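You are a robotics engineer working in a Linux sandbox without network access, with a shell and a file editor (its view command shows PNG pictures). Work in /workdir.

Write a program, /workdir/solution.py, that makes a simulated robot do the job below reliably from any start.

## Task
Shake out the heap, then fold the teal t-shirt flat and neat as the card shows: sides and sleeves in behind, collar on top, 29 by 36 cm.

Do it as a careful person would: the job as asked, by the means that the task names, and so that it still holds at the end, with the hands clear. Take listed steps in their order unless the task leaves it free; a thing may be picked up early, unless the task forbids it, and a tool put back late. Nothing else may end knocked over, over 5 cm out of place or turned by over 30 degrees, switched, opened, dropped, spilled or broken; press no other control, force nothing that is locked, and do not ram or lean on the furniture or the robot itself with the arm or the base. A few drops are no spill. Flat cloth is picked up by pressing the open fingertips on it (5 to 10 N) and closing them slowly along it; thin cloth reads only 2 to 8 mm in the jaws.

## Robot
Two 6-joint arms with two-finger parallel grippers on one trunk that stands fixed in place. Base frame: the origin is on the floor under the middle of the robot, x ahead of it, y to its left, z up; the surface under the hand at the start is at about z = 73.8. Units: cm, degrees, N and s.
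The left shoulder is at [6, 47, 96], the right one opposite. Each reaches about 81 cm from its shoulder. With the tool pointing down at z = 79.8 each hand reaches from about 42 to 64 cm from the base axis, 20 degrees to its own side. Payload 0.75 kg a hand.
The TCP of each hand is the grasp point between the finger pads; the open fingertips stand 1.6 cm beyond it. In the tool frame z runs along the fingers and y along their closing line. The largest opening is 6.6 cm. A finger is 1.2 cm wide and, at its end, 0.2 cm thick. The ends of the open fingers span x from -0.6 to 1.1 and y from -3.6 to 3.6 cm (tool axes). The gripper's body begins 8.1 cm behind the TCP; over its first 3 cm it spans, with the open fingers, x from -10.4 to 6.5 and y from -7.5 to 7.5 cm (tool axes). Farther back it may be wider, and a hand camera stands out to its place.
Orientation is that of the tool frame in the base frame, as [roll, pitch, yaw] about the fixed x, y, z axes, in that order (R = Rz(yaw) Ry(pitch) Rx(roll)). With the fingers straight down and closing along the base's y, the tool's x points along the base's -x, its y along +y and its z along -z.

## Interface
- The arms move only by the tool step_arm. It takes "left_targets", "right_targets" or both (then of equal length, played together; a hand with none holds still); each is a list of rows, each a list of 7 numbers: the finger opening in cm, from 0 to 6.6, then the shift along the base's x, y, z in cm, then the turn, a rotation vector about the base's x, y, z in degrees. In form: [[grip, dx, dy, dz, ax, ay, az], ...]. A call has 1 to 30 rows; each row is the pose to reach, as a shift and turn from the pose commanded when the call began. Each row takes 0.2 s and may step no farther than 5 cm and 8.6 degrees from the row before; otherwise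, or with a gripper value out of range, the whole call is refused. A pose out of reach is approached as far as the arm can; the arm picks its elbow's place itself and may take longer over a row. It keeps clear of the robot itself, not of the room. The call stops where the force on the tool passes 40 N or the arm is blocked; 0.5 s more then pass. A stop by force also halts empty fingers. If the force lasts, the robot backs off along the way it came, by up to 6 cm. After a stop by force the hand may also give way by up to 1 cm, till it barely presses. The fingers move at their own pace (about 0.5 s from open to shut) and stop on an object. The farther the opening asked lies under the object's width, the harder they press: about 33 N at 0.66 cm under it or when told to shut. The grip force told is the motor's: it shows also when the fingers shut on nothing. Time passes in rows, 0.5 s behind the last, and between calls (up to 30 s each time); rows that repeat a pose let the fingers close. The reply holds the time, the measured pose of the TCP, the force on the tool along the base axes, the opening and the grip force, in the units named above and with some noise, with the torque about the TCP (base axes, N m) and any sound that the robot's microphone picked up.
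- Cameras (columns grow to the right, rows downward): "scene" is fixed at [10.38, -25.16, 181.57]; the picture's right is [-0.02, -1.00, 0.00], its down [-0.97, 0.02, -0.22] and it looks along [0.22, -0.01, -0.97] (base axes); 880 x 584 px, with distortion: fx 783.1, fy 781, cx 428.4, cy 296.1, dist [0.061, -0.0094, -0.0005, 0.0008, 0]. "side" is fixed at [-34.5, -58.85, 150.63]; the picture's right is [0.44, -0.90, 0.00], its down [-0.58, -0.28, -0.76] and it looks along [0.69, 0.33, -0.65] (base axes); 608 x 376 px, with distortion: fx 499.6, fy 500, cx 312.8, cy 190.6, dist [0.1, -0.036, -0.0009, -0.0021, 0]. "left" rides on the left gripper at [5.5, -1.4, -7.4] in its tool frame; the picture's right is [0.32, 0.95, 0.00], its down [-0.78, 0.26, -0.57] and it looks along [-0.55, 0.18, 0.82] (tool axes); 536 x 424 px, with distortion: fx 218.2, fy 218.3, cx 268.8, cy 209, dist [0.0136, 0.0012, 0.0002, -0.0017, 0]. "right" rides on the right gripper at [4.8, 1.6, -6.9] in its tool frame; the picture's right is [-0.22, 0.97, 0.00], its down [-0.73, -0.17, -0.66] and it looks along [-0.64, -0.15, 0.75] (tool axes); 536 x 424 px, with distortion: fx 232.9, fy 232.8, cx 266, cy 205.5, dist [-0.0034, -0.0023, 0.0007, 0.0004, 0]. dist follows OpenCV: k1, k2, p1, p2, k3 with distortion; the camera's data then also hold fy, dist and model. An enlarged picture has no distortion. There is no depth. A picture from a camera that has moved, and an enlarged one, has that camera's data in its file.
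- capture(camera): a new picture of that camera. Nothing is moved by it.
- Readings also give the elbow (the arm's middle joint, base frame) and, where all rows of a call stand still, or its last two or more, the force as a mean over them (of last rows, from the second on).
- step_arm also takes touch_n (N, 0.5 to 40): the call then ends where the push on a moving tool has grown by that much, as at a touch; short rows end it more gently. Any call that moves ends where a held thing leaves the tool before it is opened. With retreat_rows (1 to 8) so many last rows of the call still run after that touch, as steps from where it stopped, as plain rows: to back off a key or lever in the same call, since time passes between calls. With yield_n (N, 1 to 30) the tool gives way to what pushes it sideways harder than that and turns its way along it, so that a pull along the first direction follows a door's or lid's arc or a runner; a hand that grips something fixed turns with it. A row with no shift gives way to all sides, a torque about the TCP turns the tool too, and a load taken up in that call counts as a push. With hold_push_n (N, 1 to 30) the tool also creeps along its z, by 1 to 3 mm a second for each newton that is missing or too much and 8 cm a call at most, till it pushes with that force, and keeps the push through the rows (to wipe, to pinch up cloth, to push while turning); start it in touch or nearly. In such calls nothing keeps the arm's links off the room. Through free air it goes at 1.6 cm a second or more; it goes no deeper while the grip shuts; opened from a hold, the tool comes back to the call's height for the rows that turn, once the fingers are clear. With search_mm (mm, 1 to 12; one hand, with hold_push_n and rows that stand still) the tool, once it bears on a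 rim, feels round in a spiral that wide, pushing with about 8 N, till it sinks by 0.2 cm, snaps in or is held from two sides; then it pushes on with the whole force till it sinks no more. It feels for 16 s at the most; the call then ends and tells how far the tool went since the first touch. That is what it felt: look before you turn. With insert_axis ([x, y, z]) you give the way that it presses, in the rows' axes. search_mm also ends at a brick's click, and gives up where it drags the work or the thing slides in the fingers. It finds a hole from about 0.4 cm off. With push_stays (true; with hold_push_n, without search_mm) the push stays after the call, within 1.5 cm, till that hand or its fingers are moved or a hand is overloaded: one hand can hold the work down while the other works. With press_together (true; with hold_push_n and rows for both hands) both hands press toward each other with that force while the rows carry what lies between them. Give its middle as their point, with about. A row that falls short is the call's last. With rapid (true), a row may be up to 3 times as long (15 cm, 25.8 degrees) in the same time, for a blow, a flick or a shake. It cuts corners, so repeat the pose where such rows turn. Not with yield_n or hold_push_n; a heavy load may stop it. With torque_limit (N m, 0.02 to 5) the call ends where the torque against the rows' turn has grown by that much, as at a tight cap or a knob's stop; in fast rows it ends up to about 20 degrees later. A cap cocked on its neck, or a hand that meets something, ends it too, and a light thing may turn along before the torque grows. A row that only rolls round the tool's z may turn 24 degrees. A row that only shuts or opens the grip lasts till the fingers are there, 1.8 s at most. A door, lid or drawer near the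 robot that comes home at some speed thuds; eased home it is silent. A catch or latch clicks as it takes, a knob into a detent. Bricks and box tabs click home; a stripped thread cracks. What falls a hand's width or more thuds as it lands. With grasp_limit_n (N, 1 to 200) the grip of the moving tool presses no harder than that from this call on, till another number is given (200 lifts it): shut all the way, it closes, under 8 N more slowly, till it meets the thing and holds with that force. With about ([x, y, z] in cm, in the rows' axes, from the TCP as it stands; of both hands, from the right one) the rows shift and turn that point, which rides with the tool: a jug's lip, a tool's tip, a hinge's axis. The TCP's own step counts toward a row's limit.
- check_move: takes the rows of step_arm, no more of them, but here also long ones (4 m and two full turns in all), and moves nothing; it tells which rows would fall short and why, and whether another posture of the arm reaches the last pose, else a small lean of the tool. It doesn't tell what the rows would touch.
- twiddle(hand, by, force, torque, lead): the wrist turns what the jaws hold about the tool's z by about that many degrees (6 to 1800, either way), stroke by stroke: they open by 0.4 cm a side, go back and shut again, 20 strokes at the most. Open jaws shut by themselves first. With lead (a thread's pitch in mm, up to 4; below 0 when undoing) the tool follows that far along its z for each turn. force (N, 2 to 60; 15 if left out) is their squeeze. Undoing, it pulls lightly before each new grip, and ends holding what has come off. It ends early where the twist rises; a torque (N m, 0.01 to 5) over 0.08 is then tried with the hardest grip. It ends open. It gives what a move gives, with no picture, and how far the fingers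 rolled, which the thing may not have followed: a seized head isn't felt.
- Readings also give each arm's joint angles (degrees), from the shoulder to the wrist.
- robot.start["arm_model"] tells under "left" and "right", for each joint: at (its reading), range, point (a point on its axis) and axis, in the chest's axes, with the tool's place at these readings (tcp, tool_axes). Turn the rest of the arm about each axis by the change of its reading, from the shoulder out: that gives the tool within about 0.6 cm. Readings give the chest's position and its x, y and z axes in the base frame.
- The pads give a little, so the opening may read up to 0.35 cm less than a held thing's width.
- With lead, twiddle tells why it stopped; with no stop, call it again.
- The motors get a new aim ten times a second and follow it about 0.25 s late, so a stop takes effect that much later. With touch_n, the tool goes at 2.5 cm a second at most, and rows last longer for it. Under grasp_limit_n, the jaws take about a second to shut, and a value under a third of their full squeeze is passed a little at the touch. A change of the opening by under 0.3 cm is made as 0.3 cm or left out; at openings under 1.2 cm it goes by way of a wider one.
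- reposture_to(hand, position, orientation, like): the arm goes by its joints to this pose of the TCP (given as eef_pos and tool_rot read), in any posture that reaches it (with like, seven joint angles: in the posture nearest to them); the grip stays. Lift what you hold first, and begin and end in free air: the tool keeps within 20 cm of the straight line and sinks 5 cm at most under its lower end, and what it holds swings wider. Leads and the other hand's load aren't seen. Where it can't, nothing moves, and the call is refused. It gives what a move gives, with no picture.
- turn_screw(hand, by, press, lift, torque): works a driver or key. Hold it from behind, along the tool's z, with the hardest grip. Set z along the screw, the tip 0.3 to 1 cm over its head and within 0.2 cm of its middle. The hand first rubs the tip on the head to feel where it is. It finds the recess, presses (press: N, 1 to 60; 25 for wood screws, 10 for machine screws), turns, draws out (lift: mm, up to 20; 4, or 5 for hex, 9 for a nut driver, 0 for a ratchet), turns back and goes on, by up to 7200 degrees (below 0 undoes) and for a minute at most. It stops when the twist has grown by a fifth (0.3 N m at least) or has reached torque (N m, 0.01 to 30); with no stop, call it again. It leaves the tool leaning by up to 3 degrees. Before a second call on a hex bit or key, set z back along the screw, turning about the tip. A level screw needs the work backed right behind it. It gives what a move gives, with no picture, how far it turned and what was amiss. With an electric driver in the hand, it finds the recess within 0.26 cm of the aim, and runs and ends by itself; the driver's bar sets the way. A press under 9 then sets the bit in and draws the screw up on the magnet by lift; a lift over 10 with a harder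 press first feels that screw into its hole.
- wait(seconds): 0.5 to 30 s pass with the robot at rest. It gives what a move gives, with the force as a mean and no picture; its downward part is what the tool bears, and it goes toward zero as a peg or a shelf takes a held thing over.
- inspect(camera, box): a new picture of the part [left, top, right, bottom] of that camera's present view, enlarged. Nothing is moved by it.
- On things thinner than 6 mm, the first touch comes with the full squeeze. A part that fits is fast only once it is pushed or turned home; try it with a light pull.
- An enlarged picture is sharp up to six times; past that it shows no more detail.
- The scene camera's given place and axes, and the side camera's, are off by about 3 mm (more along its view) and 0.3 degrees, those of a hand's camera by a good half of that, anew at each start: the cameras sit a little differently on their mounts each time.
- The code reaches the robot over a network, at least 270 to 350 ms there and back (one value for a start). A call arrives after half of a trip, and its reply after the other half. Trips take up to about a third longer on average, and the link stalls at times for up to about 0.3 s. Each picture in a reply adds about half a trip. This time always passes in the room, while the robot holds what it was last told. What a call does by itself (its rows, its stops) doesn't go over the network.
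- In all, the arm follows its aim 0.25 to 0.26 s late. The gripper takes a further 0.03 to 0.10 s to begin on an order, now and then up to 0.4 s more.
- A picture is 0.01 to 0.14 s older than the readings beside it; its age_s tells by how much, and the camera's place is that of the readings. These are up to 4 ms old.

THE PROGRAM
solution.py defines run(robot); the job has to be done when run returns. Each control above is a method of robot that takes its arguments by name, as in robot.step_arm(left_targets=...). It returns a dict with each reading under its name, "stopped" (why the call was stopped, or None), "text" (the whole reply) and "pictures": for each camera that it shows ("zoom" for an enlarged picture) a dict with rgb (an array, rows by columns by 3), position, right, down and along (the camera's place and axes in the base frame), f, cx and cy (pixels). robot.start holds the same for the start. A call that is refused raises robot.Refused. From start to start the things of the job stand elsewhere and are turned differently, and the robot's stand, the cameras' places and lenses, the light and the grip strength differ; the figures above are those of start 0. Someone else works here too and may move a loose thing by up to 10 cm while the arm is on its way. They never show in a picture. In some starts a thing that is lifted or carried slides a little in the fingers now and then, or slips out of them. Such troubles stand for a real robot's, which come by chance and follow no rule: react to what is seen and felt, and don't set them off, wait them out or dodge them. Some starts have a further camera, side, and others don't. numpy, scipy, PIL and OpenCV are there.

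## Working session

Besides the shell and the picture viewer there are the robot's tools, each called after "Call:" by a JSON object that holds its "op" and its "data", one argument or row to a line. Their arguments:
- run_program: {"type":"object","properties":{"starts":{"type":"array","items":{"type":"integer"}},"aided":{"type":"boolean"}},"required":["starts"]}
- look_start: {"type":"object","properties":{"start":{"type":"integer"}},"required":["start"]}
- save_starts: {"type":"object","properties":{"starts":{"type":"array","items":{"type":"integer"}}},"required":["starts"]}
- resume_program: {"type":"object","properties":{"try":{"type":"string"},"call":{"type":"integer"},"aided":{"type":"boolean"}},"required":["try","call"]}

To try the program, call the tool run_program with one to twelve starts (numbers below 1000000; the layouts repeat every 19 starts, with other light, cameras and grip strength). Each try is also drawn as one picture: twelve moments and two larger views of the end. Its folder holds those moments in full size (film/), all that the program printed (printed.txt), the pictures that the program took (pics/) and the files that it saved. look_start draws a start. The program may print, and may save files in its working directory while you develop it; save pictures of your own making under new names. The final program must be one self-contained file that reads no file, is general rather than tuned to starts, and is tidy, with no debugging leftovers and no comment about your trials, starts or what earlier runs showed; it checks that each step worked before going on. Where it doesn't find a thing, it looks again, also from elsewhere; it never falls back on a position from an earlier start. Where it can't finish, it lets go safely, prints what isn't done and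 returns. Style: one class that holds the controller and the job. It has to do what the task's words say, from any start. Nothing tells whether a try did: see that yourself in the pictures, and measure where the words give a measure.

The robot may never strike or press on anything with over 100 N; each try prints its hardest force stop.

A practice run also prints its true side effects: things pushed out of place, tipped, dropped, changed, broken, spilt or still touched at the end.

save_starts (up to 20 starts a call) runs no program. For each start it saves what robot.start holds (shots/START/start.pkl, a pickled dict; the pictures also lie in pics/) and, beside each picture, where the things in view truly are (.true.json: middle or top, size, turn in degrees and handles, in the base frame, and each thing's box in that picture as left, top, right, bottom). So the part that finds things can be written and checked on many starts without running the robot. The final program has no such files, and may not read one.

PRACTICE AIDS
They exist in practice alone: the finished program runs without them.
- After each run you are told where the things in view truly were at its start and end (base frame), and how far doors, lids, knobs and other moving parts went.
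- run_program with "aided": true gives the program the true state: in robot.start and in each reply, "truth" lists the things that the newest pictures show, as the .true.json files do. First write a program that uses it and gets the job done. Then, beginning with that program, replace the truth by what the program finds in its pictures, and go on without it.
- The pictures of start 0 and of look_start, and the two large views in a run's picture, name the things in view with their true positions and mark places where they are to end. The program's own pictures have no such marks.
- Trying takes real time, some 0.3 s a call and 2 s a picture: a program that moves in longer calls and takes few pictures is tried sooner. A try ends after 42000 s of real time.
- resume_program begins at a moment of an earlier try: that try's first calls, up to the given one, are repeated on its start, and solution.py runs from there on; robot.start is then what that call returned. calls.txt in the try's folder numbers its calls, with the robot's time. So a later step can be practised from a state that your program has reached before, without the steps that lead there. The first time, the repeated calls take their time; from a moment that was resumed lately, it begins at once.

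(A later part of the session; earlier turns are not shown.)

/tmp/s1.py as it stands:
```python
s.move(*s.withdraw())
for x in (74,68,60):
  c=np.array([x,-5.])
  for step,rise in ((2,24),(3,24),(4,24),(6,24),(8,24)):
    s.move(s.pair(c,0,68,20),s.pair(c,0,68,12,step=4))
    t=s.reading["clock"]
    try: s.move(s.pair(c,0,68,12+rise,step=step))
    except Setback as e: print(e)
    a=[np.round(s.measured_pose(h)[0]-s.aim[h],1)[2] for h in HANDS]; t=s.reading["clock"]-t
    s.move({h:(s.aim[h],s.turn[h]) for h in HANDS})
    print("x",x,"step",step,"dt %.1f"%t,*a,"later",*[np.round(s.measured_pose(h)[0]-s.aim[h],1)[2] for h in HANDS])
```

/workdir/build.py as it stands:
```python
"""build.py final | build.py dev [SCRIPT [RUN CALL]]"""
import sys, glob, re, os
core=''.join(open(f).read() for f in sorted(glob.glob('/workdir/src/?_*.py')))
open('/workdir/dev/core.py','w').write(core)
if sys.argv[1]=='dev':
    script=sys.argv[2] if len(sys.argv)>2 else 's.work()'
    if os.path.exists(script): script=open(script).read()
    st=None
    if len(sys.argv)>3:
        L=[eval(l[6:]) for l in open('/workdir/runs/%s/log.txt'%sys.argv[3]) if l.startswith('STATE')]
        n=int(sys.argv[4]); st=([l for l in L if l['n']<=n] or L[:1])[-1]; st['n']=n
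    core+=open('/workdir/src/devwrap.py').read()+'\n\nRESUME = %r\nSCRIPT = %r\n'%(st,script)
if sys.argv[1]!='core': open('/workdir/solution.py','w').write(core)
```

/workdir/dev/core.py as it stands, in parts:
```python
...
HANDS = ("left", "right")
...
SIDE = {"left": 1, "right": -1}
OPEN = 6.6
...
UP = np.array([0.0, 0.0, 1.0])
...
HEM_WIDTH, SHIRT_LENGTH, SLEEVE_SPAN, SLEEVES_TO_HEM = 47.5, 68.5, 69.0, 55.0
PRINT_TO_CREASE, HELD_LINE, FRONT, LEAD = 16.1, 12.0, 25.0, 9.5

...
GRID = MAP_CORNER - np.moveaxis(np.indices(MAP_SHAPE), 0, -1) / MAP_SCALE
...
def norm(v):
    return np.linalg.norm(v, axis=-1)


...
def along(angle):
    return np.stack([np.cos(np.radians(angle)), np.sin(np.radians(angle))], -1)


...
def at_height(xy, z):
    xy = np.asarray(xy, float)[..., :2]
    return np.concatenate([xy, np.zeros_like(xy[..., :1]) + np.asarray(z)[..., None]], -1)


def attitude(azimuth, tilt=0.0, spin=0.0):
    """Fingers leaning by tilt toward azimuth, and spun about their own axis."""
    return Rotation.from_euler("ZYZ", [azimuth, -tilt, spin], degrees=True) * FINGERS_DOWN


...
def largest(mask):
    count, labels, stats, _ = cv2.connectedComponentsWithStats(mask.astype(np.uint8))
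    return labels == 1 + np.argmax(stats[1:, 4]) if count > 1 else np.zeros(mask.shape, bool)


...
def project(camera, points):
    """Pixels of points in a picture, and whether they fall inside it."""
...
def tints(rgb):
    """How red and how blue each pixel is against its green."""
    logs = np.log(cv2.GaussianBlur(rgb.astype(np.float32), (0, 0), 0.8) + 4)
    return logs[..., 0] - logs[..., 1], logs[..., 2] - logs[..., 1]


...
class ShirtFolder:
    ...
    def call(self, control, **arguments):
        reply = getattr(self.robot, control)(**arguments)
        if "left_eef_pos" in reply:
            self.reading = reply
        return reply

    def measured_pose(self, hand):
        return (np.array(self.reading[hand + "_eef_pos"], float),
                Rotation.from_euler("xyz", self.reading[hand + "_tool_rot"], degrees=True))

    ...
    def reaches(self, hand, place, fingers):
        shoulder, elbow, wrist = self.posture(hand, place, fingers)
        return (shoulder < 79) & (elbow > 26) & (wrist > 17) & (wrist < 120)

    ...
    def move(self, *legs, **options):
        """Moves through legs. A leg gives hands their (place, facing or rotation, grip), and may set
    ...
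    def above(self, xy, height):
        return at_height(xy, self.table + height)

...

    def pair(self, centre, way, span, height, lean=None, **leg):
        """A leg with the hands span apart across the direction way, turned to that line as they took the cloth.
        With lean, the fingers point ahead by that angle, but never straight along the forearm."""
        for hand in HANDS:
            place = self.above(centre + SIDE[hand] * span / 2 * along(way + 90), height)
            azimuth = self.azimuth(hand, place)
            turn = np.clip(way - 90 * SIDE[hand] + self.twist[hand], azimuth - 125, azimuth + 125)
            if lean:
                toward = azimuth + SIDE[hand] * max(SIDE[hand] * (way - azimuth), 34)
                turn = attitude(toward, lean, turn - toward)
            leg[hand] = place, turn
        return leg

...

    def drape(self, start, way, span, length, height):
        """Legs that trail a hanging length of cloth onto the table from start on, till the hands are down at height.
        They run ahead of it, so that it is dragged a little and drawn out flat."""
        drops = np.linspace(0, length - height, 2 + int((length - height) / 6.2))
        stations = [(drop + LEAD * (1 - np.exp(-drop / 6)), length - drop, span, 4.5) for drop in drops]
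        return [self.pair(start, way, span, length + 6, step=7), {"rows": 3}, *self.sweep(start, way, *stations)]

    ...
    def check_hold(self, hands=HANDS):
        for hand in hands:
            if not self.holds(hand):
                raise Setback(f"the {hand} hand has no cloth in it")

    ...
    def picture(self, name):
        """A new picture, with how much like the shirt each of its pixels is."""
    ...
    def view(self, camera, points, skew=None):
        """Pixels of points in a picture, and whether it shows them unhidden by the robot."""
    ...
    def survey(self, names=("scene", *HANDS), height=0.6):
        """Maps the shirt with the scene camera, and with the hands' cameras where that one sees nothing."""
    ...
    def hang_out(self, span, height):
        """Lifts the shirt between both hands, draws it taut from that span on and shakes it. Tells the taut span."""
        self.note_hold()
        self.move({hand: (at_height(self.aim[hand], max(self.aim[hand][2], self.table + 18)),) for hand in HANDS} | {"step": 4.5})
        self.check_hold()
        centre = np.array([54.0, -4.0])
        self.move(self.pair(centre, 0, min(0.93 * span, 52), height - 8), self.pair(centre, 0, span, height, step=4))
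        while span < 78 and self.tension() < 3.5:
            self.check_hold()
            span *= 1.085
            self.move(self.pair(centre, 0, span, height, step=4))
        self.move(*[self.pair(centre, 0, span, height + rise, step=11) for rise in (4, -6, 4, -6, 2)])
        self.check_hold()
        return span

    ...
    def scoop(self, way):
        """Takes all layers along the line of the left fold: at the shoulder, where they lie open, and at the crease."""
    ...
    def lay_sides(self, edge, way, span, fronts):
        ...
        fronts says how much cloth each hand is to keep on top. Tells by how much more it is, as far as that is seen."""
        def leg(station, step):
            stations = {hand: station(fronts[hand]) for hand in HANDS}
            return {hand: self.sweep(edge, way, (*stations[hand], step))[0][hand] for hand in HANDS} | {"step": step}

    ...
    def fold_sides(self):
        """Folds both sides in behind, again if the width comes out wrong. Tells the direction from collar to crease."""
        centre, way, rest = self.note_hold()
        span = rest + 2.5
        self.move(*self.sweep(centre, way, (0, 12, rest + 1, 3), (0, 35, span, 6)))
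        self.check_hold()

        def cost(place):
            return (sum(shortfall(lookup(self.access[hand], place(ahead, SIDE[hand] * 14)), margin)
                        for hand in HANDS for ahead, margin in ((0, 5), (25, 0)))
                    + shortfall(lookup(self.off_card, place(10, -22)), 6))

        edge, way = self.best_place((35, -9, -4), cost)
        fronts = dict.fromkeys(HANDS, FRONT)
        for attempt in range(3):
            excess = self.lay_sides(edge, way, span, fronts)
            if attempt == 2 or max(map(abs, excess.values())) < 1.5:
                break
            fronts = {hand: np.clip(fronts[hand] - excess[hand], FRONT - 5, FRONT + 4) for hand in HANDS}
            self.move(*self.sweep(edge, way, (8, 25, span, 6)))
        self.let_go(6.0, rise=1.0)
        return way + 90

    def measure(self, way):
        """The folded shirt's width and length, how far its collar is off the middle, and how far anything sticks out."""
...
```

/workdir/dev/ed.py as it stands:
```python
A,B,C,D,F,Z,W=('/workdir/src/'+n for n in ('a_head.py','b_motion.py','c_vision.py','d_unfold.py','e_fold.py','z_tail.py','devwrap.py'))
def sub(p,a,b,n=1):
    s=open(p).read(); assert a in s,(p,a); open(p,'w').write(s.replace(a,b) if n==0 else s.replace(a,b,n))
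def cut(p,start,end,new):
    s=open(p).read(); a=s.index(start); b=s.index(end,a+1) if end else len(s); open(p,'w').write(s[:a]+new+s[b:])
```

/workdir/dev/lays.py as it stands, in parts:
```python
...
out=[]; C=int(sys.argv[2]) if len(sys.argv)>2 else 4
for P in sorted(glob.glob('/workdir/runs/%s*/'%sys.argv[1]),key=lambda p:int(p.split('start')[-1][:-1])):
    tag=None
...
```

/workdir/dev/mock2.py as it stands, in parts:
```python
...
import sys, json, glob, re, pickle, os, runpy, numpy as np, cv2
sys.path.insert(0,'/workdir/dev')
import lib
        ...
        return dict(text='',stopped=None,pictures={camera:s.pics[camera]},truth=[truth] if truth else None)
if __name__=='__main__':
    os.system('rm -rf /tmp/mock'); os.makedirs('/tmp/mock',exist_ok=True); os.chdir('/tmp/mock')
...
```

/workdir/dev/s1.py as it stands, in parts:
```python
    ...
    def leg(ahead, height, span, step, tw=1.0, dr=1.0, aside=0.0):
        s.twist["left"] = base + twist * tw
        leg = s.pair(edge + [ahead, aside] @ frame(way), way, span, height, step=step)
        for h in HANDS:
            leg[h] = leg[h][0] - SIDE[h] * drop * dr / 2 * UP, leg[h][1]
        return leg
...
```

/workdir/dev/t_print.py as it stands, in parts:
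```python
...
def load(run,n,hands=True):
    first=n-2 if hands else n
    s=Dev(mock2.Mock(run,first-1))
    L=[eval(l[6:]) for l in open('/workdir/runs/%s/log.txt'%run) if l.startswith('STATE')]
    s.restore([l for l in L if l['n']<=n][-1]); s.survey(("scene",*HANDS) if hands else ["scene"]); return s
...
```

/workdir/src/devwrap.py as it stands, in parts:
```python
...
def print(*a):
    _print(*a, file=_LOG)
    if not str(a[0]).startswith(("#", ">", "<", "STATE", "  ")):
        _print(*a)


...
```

Call:
{"op": "resume_program", "data": {
  "try": "035_start8",
  "call": 98,
  "aided": true
}}

```text
start 8: the program ran to its end; ended at 332 s after 39 calls; force stops 0; side effects: none; picture: runs/042_start8/film.png
truly, at the start (base frame, cm): teal t-shirt middle [36.6, -7.2, 77.5], its own corners (two of the hem, then the upper outer ends) [[29.8, -0.7, 73.5], [38.7, -6.8, 73.2], [21.9, -9.5, 74.2], [36.6, 1.9, 73.2]], the middle of its top edge [41.4, -17.6, 73.5], 12% lying open; folding card middle [32.0, -56.7, 82.9], turned -118.0 degrees
truly, at the end (base frame, cm): teal t-shirt middle [44.1, -5.3, 74.7], its own corners (two of the hem, then the upper outer ends) [[38.0, -15.2, 73.2], [40.6, -18.1, 73.6], [48.8, -11.1, 75.7], [36.2, -9.8, 73.2]], the middle of its top edge [40.4, -21.8, 73.8], 25% lying open; folding card middle [32.0, -56.7, 82.9], turned -118.0 degrees
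LAY 55 0 0 [5.5, 7.0, 9.4, 13.8, 2.5]
LAY 0 0 0 [5.5, 7.1, 9.4, 15.7, 11.4]
LAY 0 5 0 [5.8, 7.3, 9.6, 14.4, 4.9]
LAY 0 0 6 [5.9, 7.5, 10.0, 19.4, 14.6]
LAY 55 5 0 [5.7, 7.2, 9.8, 12.7, 1.0]
LAY -50 0 0 [5.6, 7.2, 9.8, 15.3, 13.0]
LAY 55 0 0 [5.7, 7.3, 9.9, 13.8, 2.7]
END [27.3 35.7  0.5  0.5] 5.1
```

```bash
cd /workdir; python3 dev/lays.py 042
```

```text
(no output)
```

View /workdir/view/a.png

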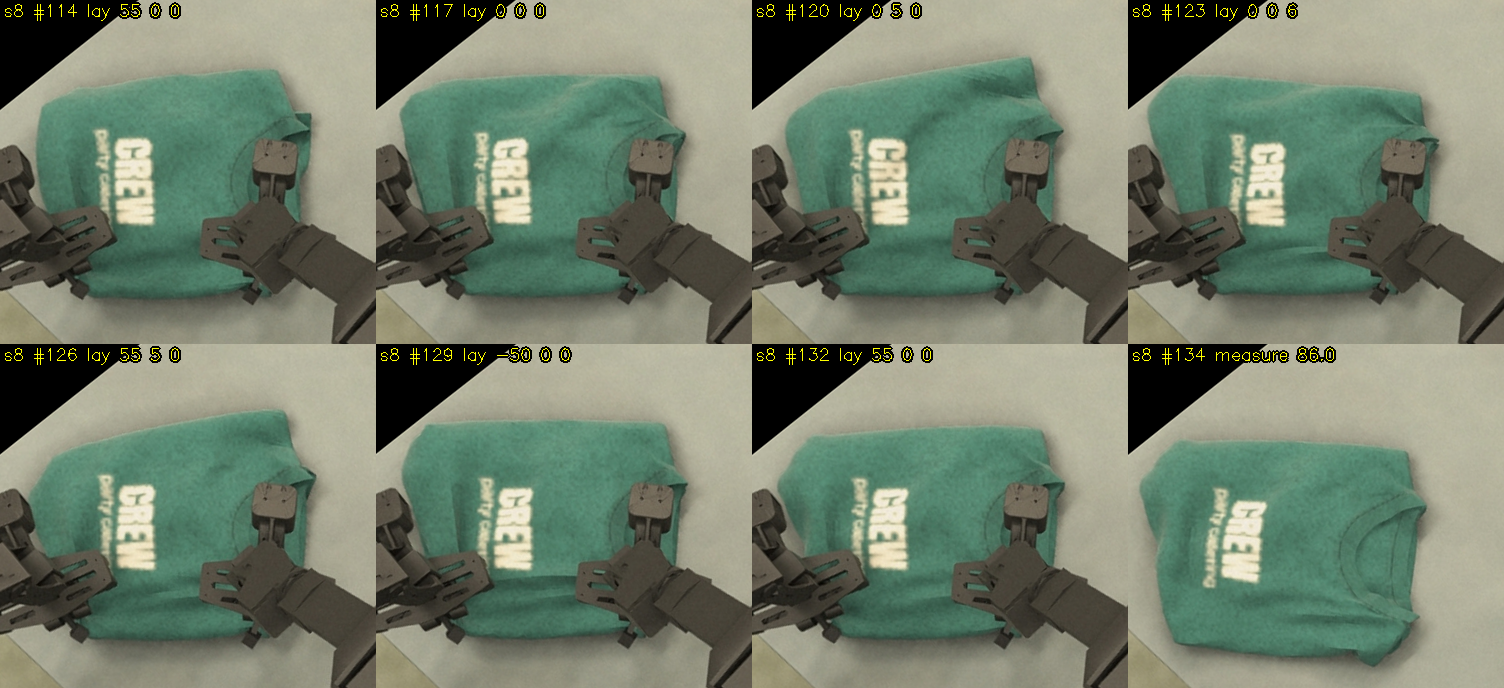

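```bash
cd /workdir; ls view | head -50; ls runs | head -20; ls runs/001*/ runs/001*/pics; cat shots/0/pics/*scene.true.json | head -60
```

```text
a.png
b.png
c_00.png
c_01.png
c_02.png
c_03.png
c_04.png
c_05.png
c_06.png
c_07.png
c_08.png
c_09.png
c_10.png
c_11.png
card.png
m.png
002_start0
003_start0
003_start1
003_start3
003_start5
004_start0
005_start0
006_start0
007_start0
008_start0
009_start0
010_start0
011_start0
012_start0
013_start0
014_start0
015_start0
016_start0
017_start0
018_start0
{"time_s": 0.0, "things": [{"name": "teal t-shirt", "centre": [35.5, -13.3, 78.2], "corners": [[35.8, -24.8, 74.1], [50.8, -9.0, 74.6], [33.9, -0.4, 74.9], [25.6, -13.3, 80.0]], "top_z": 88.3, "own_corners": [[42.1, -20.0, 74.2], [33.3, -13.7, 74.0], [50.2, -11.4, 75.0], [35.3, -22.4, 74.0]], "lies_open": 0.12, "neck": [30.8, -2.9, 74.3], "box": [242, 188, 419, 358]}, {"name": "folding card", "centre": [37.9, -62.9, 83.7], "size": [36.0, 14.3, 19.6], "yaw": -141.0, "tilt": 0, "foot_top_z": [73.8, 93.5], "box": [581, 91, 889, 397]}]}ls: cannot access 'runs/001*/': No such file or directory
ls: cannot access 'runs/001*/pics': No such file or directory
```

View /workdir/view/card.png

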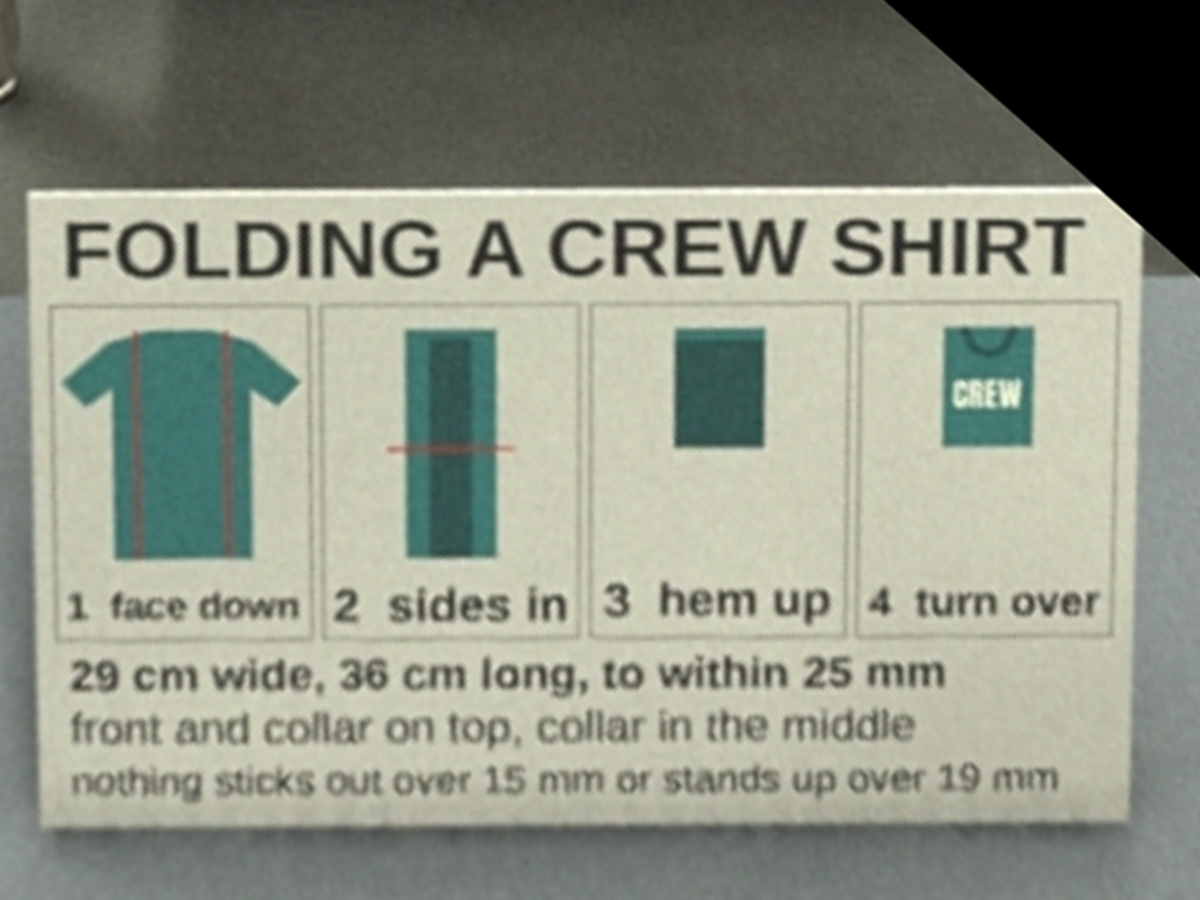

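```bash
cd /workdir; python3 - <<'EOF'
import sys; sys.path.insert(0,'/workdir/dev')
from ed import *
cut(B,'    def pair(self','    def drape(self','''    def pair(self, centre, way, span, height, flare=0, **leg):
        """A leg with the hands span apart across the direction way, turned to that line as they took the cloth.
        With flare, the left hand turns the cloth's edge ahead of it outward."""
        for hand in HANDS:
            place = self.above(centre + SIDE[hand] * span / 2 * along(way + 90), height)
            azimuth = self.azimuth(hand, place)
            facing = way - 90 * SIDE[hand] + self.twist[hand] + flare * (hand == "left")
            leg[hand] = place, np.clip(facing, azimuth - 125, azimuth + 125)
        return leg

    def sweep(self, origin, way, *stations, flare=0):
        """Legs for both hands through (ahead of origin, height, span, step) stations."""
        return [self.pair(origin + ahead * along(way), way, span, height, flare, step=step) for ahead, height, span, step in stations]

''')
cut(F,'        def leg(station, step):','        self.check_hold()\n        self.survey(["scene"], 1.5)','''        def leg(station, step, flare):
            return {hand: self.sweep(edge, way, (*station(fronts[hand]), step), flare=flare)[0][hand] for hand in HANDS} | {"step": step}

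        self.move(*self.sweep(edge, way, *[(-9, height, span, 7) for height in (55, 51, 57)], flare=FLARE), {"rows": 2},
                  *self.sweep(edge, way, (-9, 51, span, 4), (3, 45.5, span, 4), (16, 37, span, 4), flare=FLARE),
                  leg(lambda front: (50 - front, front + 3, span), 3, FLARE))
        self.move(leg(lambda front: (11.5 + 1.5 * (FRONT - front), 14, span), 3.5, FLARE / 2),
                  leg(lambda front: (2 * (FRONT - front), 3, span - 1), 2.5, 0))
''')
sub(F,'self.move(*self.sweep(centre, way, (0, 12, rest + 1, 3), (0, 35, span, 6)))','self.move(*self.sweep(centre, way, (0, 12, rest + 1, 3), (0, 35, span, 6), flare=FLARE))')
sub(A,'PRINT_TO_CREASE, HELD_LINE, FRONT, LEAD = 16.1, 12.0, 25.0, 9.5','PRINT_TO_CREASE, HELD_LINE, FRONT, LEAD, FLARE = 17.4, 12.0, 24.7, 9.5, 30')
EOF
cat > dev/s_st.py <<'EOF'
def zoom(s, name, pts):
    cam = s.picture(name); px = s.view(cam, pts)[0]; H, W = cam["rgb"].shape[:2]
    s.call("inspect", camera=name, box=[int(v) for v in np.clip([*px.min(0) - 12, *px.max(0) + 12], 0, [W, H, W, H])])
def stereo(s, hands=HANDS):
    pts = s.above(GRID[s.shirt], 2); c = pts.mean(0)[:2]
    print("> stereo"); zoom(s, "scene", pts)
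    try: zoom(s, "side", pts)
    except Exception: pass
    legs = {}
    for h in hands:
        f = s.azimuth(h, c) - SIDE[h] * 62
        legs[h] = s.above(c - 27 * along(f), 36), attitude(f, -22), OPEN
    s.move(legs, {"rows": 2})
    for h in hands: zoom(s, h, pts)
EOF
cat dev/s_st.py > dev/s1.py; cat >> dev/s1.py <<'EOF'
s.scoop(22.0)
print("END", np.round(s.measure(s.fold_sides()), 1), round(s.truth["top_z"] - s.table, 1))
stereo(s)
EOF
python3 build.py dev dev/s1.py 035_start8 98; python3 dev/mock2.py 039_start8 98 2>&1 | tail -20
```

```text
END [30.7 33.   0.5  0.3] 4.6
   MOCK short left 1 [ 53.8  31.4 113.1] None
   MOCK short left 2 [ 56.7  25.1 111.1] None
   MOCK short left 3 [ 59.7  18.7 109.1] None
   MOCK short left 4 [ 59.7  18.7 109.1] None
   MOCK short left 5 [ 59.7  18.7 109.1] None
   MOCK short right 3 [ 56.4 -32.2 109.1] None
   MOCK short right 4 [ 56.4 -32.2 109.1] None
   MOCK short right 5 [ 56.4 -32.2 109.1] None
```

```bash
cd /workdir; python3 - <<'EOF'
s=open('dev/s_st.py').read()
s=s.replace('''        f = s.azimuth(h, c) - SIDE[h] * 62
        legs[h] = s.above(c - 27 * along(f), 36), attitude(f, -22), OPEN''','''        f = s.azimuth(h, c)
        legs[h] = s.above(c - 26 * along(f), 42), attitude(f, 39), OPEN''').replace('hands=HANDS','hands=["left"]')
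open('dev/s_st.py','w').write(s)
EOF
cat dev/s_st.py > dev/s1.py; cat >> dev/s1.py <<'EOF'
s.scoop(22.0)
print("END", np.round(s.measure(s.fold_sides()), 1), round(s.truth["top_z"] - s.table, 1))
stereo(s)
EOF
python3 build.py dev dev/s1.py 035_start8 98; python3 dev/mock2.py 039_start8 98 2>&1 | tail -20
cat > /tmp/t.py <<'EOF'
import sys,pickle; sys.path.insert(0,'/workdir/dev')
from core import *
for n in (0,8,13,21,30):
    st=pickle.load(open('/workdir/shots/%d/start.pkl'%n,'rb'))
    class R: start=st
    s=ShirtFolder(R); cam=dict(st['pictures']['left'],name='left'); p0,R0=s.measured_pose('left')
    c=np.array([45.,-9]); f=s.azimuth('left',c); o=[]
    for tilt in (15,20,25,30,35,39,45):
        p,Rr=s.above(c-26*along(f),42),attitude(f,tilt); D=Rr*R0.inv(); k=dict(cam)
        k['position']=p+D.apply(np.array(cam['position'])-p0)
        for a in('right','down','along'): k[a]=D.apply(cam[a])
        s.reading=dict(st,left_eef_pos=p,left_tool_rot=Rr.as_euler('xyz',degrees=True))
        g=s.above(c+np.mgrid[-18:19,-21:22].reshape(2,-1).T,2); o.append((tilt,round(s.view(k,g)[1].mean(),2),bool(s.reaches('left',p,Rr.apply(UP)))))
    print(n,o)
EOF
python3 /tmp/t.py
```

```text
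END [30.7 33.   0.5  0.3] 4.6
0 [(15, np.float64(0.93), True), (20, np.float64(0.96), True), (25, np.float64(0.96), True), (30, np.float64(0.92), True), (35, np.float64(0.86), True), (39, np.float64(0.79), True), (45, np.float64(0.65), True)]
8 [(15, np.float64(0.93), True), (20, np.float64(0.96), True), (25, np.float64(0.97), True), (30, np.float64(0.93), True), (35, np.float64(0.88), True), (39, np.float64(0.81), True), (45, np.float64(0.68), True)]
13 [(15, np.float64(0.88), True), (20, np.float64(0.85), True), (25, np.float64(0.8), True), (30, np.float64(0.69), True), (35, np.float64(0.54), True), (39, np.float64(0.4), True), (45, np.float64(0.2), True)]
21 [(15, np.float64(0.91), True), (20, np.float64(0.93), True), (25, np.float64(0.94), True), (30, np.float64(0.91), True), (35, np.float64(0.84), True), (39, np.float64(0.76), True), (45, np.float64(0.61), True)]
30 [(15, np.float64(0.87), True), (20, np.float64(0.85), True), (25, np.float64(0.81), True), (30, np.float64(0.73), True), (35, np.float64(0.6), True), (39, np.float64(0.47), True), (45, np.float64(0.26), True)]
```

```bash
cd /workdir; sed -i 's/26 \* along(f), 42), attitude(f, 39)/26 * along(f), 44), attitude(f, 17)/' dev/s_st.py dev/s1.py; python3 build.py dev dev/s1.py 035_start8 98; python3 dev/mock2.py 039_start8 98 2>&1 | tail -20
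```

```text
END [30.7 33.   0.5  0.3] 4.6
```

Call:
{"op": "resume_program", "data": {
  "try": "035_start8",
  "call": 98,
  "aided": true
}}

```text
start 8: the program ran to its end; ended at 274 s after 28 calls; force stops 0; side effects: none; picture: runs/043_start8/film.png
truly, at the start (base frame, cm): teal t-shirt middle [36.6, -7.2, 77.5], its own corners (two of the hem, then the upper outer ends) [[29.8, -0.7, 73.5], [38.7, -6.8, 73.2], [21.9, -9.5, 74.2], [36.6, 1.9, 73.2]], the middle of its top edge [41.4, -17.6, 73.5], 12% lying open; folding card middle [32.0, -56.7, 82.9], turned -118.0 degrees
truly, at the end (base frame, cm): teal t-shirt middle [44.3, -6.8, 74.5], its own corners (two of the hem, then the upper outer ends) [[51.7, -25.8, 73.2], [37.3, -22.8, 73.2], [46.2, -9.8, 74.1], [39.3, -10.6, 73.2]], the middle of its top edge [43.0, -22.3, 74.3], 27% lying open; folding card middle [32.0, -56.7, 82.9], turned -118.0 degrees
END [30.1 34.4  1.8  0.5] 4.4
```

```bash
cd /workdir; python3 dev/lays.py 043; grep -n "lay_sides\|stereo\|times" runs/043_start8/log.txt; ls runs/043_start8/
```

```text
24:> lay_sides [35.0, -9.0] -4.0 26.22 {'left': 24.7, 'right': 24.7}
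30:< lay_sides {'left': -1.3, 'right': 0.4}
42:> stereo
44:#121 scene 1/271 !! 2.05 times; it has an f, cx and cy of its own
46:#123 side 0/272 !! 3.28 times; it has an f, cx and cy of its own
49:#126 left 1/275 !! 2.61 times; it has an f, cx and cy of its own
calls.txt
cap_099_scene.pkl
cap_100_left.pkl
cap_101_right.pkl
cap_103_left.pkl
cap_104_right.pkl
cap_115_scene.pkl
cap_117_scene.pkl
cap_118_left.pkl
cap_119_right.pkl
cap_120_scene.pkl
cap_121_zoom.pkl
cap_122_side.pkl
cap_123_zoom.pkl
cap_125_left.pkl
cap_126_zoom.pkl
dbg_101.jpg
dbg_115.jpg
dbg_119.jpg
film
film.png
log.txt
pics
printed.txt
solution.py
```

View /workdir/view/a.png

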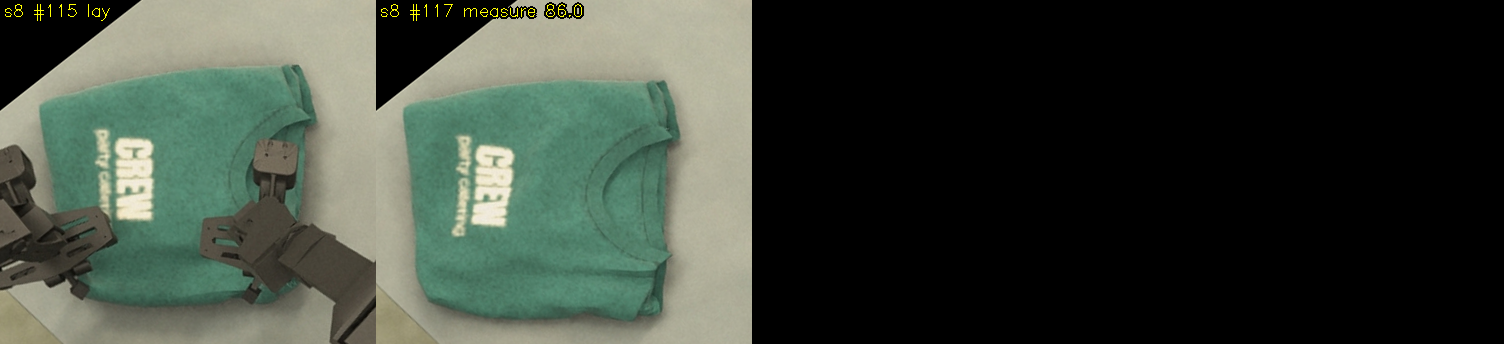

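```bash
cd /workdir; cat > dev/stereo2.py <<'EOF'
import sys,pickle,glob,re; sys.path.insert(0,'/workdir/dev')
from core import *
def cap(f):
    rd,truth,st,cam=pickle.load(open(f,'rb')); cam['rgb']=cv2.imdecode(cam['rgb'],1)[...,::-1].copy()
    for k in ("position","right","down","along"): cam[k]=np.asarray(cam[k],float)
    return st,cam,truth
P='/workdir/runs/043_start8/'
cams=[cap(P+'cap_%d_zoom.pkl'%n) for n in(121,123,126)]; table=cams[0][0]['table']; cams=[c[1] for c in cams]
g=np.array([44.5,-8])+np.moveaxis(np.mgrid[20:-20:-.1,22:-22:-.1],0,-1)
def top(cam,h): return cv2.remap(cam['rgb'],project(cam,at_height(g,table+h))[0].astype(np.float32),None,cv2.INTER_CUBIC)
T=[top(c,2.5) for c in cams]
def tex(t):
    l=np.log(t[...,1].astype(np.float32)+4); d=cv2.GaussianBlur(l,(0,0),1)-cv2.GaussianBlur(l,(0,0),3.5); return d/np.sqrt(cv2.GaussianBlur(d*d,(0,0),5)+1e-6)
v=np.vstack([np.hstack(T)[...,::-1],np.hstack([np.repeat(np.clip(128+50*tex(t),0,255)[...,None],3,2) for t in T]).astype(np.uint8)])
cv2.imwrite('/workdir/view/a.png',v)
EOF
python3 dev/stereo2.py
```

```text
(no output)
```

View /workdir/view/a.png

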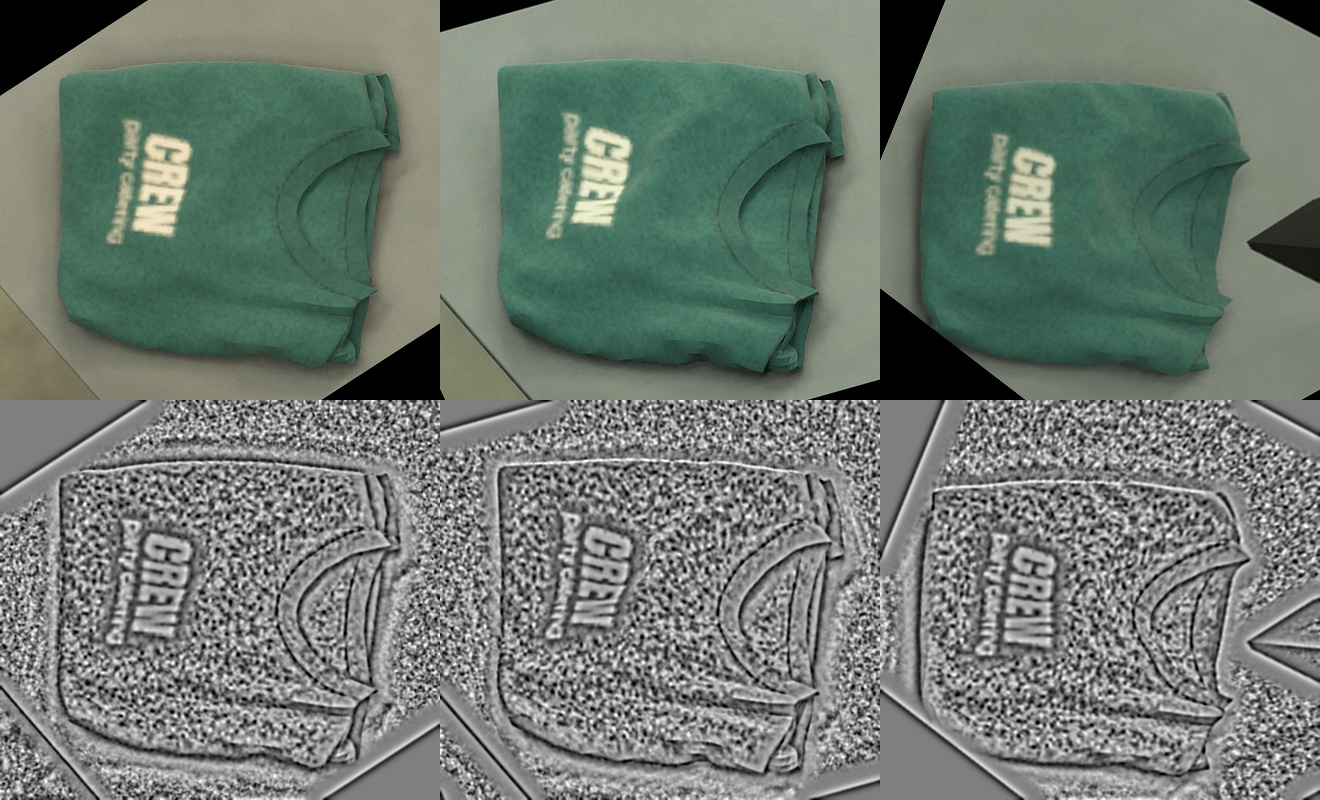

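```bash
cd /workdir; cat > dev/stereo2.py <<'EOF'
"""stereo2.py RUNNO...: height maps of parcels"""
import sys,pickle,glob,re,time; sys.path.insert(0,'/workdir/dev')
from core import *
def cap(f):
    rd,truth,st,cam=pickle.load(open(f,'rb')); cam['rgb']=cv2.imdecode(cam['rgb'],1)[...,::-1].copy()
    for k in ("position","right","down","along"): cam[k]=np.asarray(cam[k],float)
    return st,cam,truth
def top(cam,pts): return cv2.remap(cam['rgb'],project(cam,pts)[0].astype(np.float32),None,cv2.INTER_CUBIC)
def tex(t):
    l=np.log(t[...,1].astype(np.float32)+4); d=cv2.GaussianBlur(l,(0,0),1)-cv2.GaussianBlur(l,(0,0),3.5); return d/np.sqrt(cv2.GaussianBlur(d*d,(0,0),5)+1e-6)
def turned(cam,r):
    R=Rotation.from_rotvec(r,degrees=True); return dict(cam,**{k:R.apply(cam[k]) for k in('right','down','along')})
def hmap(a,b,g,table,mask):
    pts=at_height(g,table+2.5); A,B=tex(top(a,pts)),np.pad(tex(top(b,pts)),70); M=[]
    for i,j in np.argwhere(mask[::15,::15])*15:
        if min(i,j)<15 or i>len(A)-16 or j>A.shape[1]-16: continue
        _,q,_,(x,y)=cv2.minMaxLoc(cv2.matchTemplate(B[i-15:i+156,j-15:j+156],A[i-15:i+16,j-15:j+16],cv2.TM_CCORR_NORMED))
        if q>.5: M.append((pts[i,j],pts[i,j]-[(y-70)/10,(x-70)/10,0]))
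    if len(M)<10: return np.full(mask.shape,np.nan),len(M)
    M=np.array(M); ra,rb=M[:,0]-a['position'],M[:,1]-b['position']
    def res(r):
        q=Rotation.from_rotvec(r,degrees=True).apply(rb); d=(b['position']+q*(rb[:,2:]/q[:,2:])-M[:,0])[:,:2]
        p=(ra/ra[:,2:]-q/q[:,2:])[:,:2]; n=norm(p)
        return np.append((d[:,0]*p[:,1]-d[:,1]*p[:,0])/n,.02*(d*p).sum(1)/n**2)
    r=np.zeros(3)
    for sc in(1,.3,.07): r=optimize.least_squares(res,r,loss='cauchy',f_scale=sc).x
    b=turned(b,r); hs=np.arange(-.5,7,.1)
    S=np.array([cv2.GaussianBlur(tex(top(a,at_height(g,table+h)))*tex(top(b,at_height(g,table+h))),(0,0),6) for h in hs])
    H=hs[S.argmax(0)].astype(np.float32); ok=(S.max(0)>.3)&mask
    ok&=(cv2.dilate(H,np.ones((3,3)))-cv2.erode(H,np.ones((3,3))))<.35
    n,lab,stt,_=cv2.connectedComponentsWithStats(ok.astype(np.uint8),connectivity=4); ok&=stt[lab,4]>700
    return np.where(ok,H,np.nan),len(M)
def paint(H):
    v=cv2.applyColorMap(np.clip(np.nan_to_num((H-np.nanmedian(H)+2.5)*51),0,255).astype(np.uint8),cv2.COLORMAP_JET); v[np.isnan(H)]=90; return v
def txt(v,t):
    for c,w in(((0,0,0),3),((255,255,255),1)): cv2.putText(v,t,(3,18),0,.6,c,w)
    return v
if __name__=='__main__':
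  rows=[]; both='-s' in sys.argv
  for P in [p for r in sys.argv[1:] for p in sorted(glob.glob('/workdir/runs/%s*/'%r),key=lambda p:int(p.split('start')[-1][:-1]))]:
    Z={}
    for l in open(P+'log.txt'):
        m=re.match(r'#(\d+) (\w+) .* times; it has',l)
        if not m: continue
        Z[m[2]]=cap(P+'cap_%03d_zoom.pkl'%int(m[1]))
        if m[2]!='left': continue
        st,a,tr=Z['scene']; table=st['table']; d=a['along']+a['right']*(a['rgb'].shape[1]/2-a['cx'])/a['f']+a['down']*(a['rgb'].shape[0]/2-a['cy'])/a['f']
        c=(a['position']+d*(table+2-a['position'][2])/d[2])[:2]
        g=c+np.moveaxis(np.mgrid[20:-20:-.1,23:-23:-.1],0,-1); T=top(a,at_height(g,table+2.5))
        mask=ndimage.binary_fill_holes(largest(tints(T)[0]<st['grey']['scene'][0]-.24))
        row=[txt(T[...,::-1].copy(),P.split('/')[-2]+' #'+m[1]+(' top %.1f'%(tr['top_z']-table) if tr else ''))]
        for k in ('side','left') if both else ('left',):
            H,n=hmap(a,Z.get(k,Z['left'])[1],g,table,mask); row.append(txt(paint(H),'%s n%d cov%.2f up %.1f'%(k,n,np.isfinite(H).sum()/mask.sum(),np.nanpercentile(H,99.7)-np.nanmedian(H))))
        rows.append(np.hstack(row)); Z={}
  C=1 if both or len(rows)<2 else 2
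  while len(rows)%C: rows.append(rows[0]*0)
  v=np.vstack([np.hstack(rows[i:i+C]) for i in range(0,len(rows),C)]); f=min(1,1500/max(v.shape))
  cv2.imwrite('/workdir/view/a.png',cv2.resize(v,None,fx=f,fy=f,interpolation=cv2.INTER_AREA))
EOF
time python3 dev/stereo2.py 043 -s
```

```text
real	0m4.027s
user	0m3.672s
sys	0m1.000s
```

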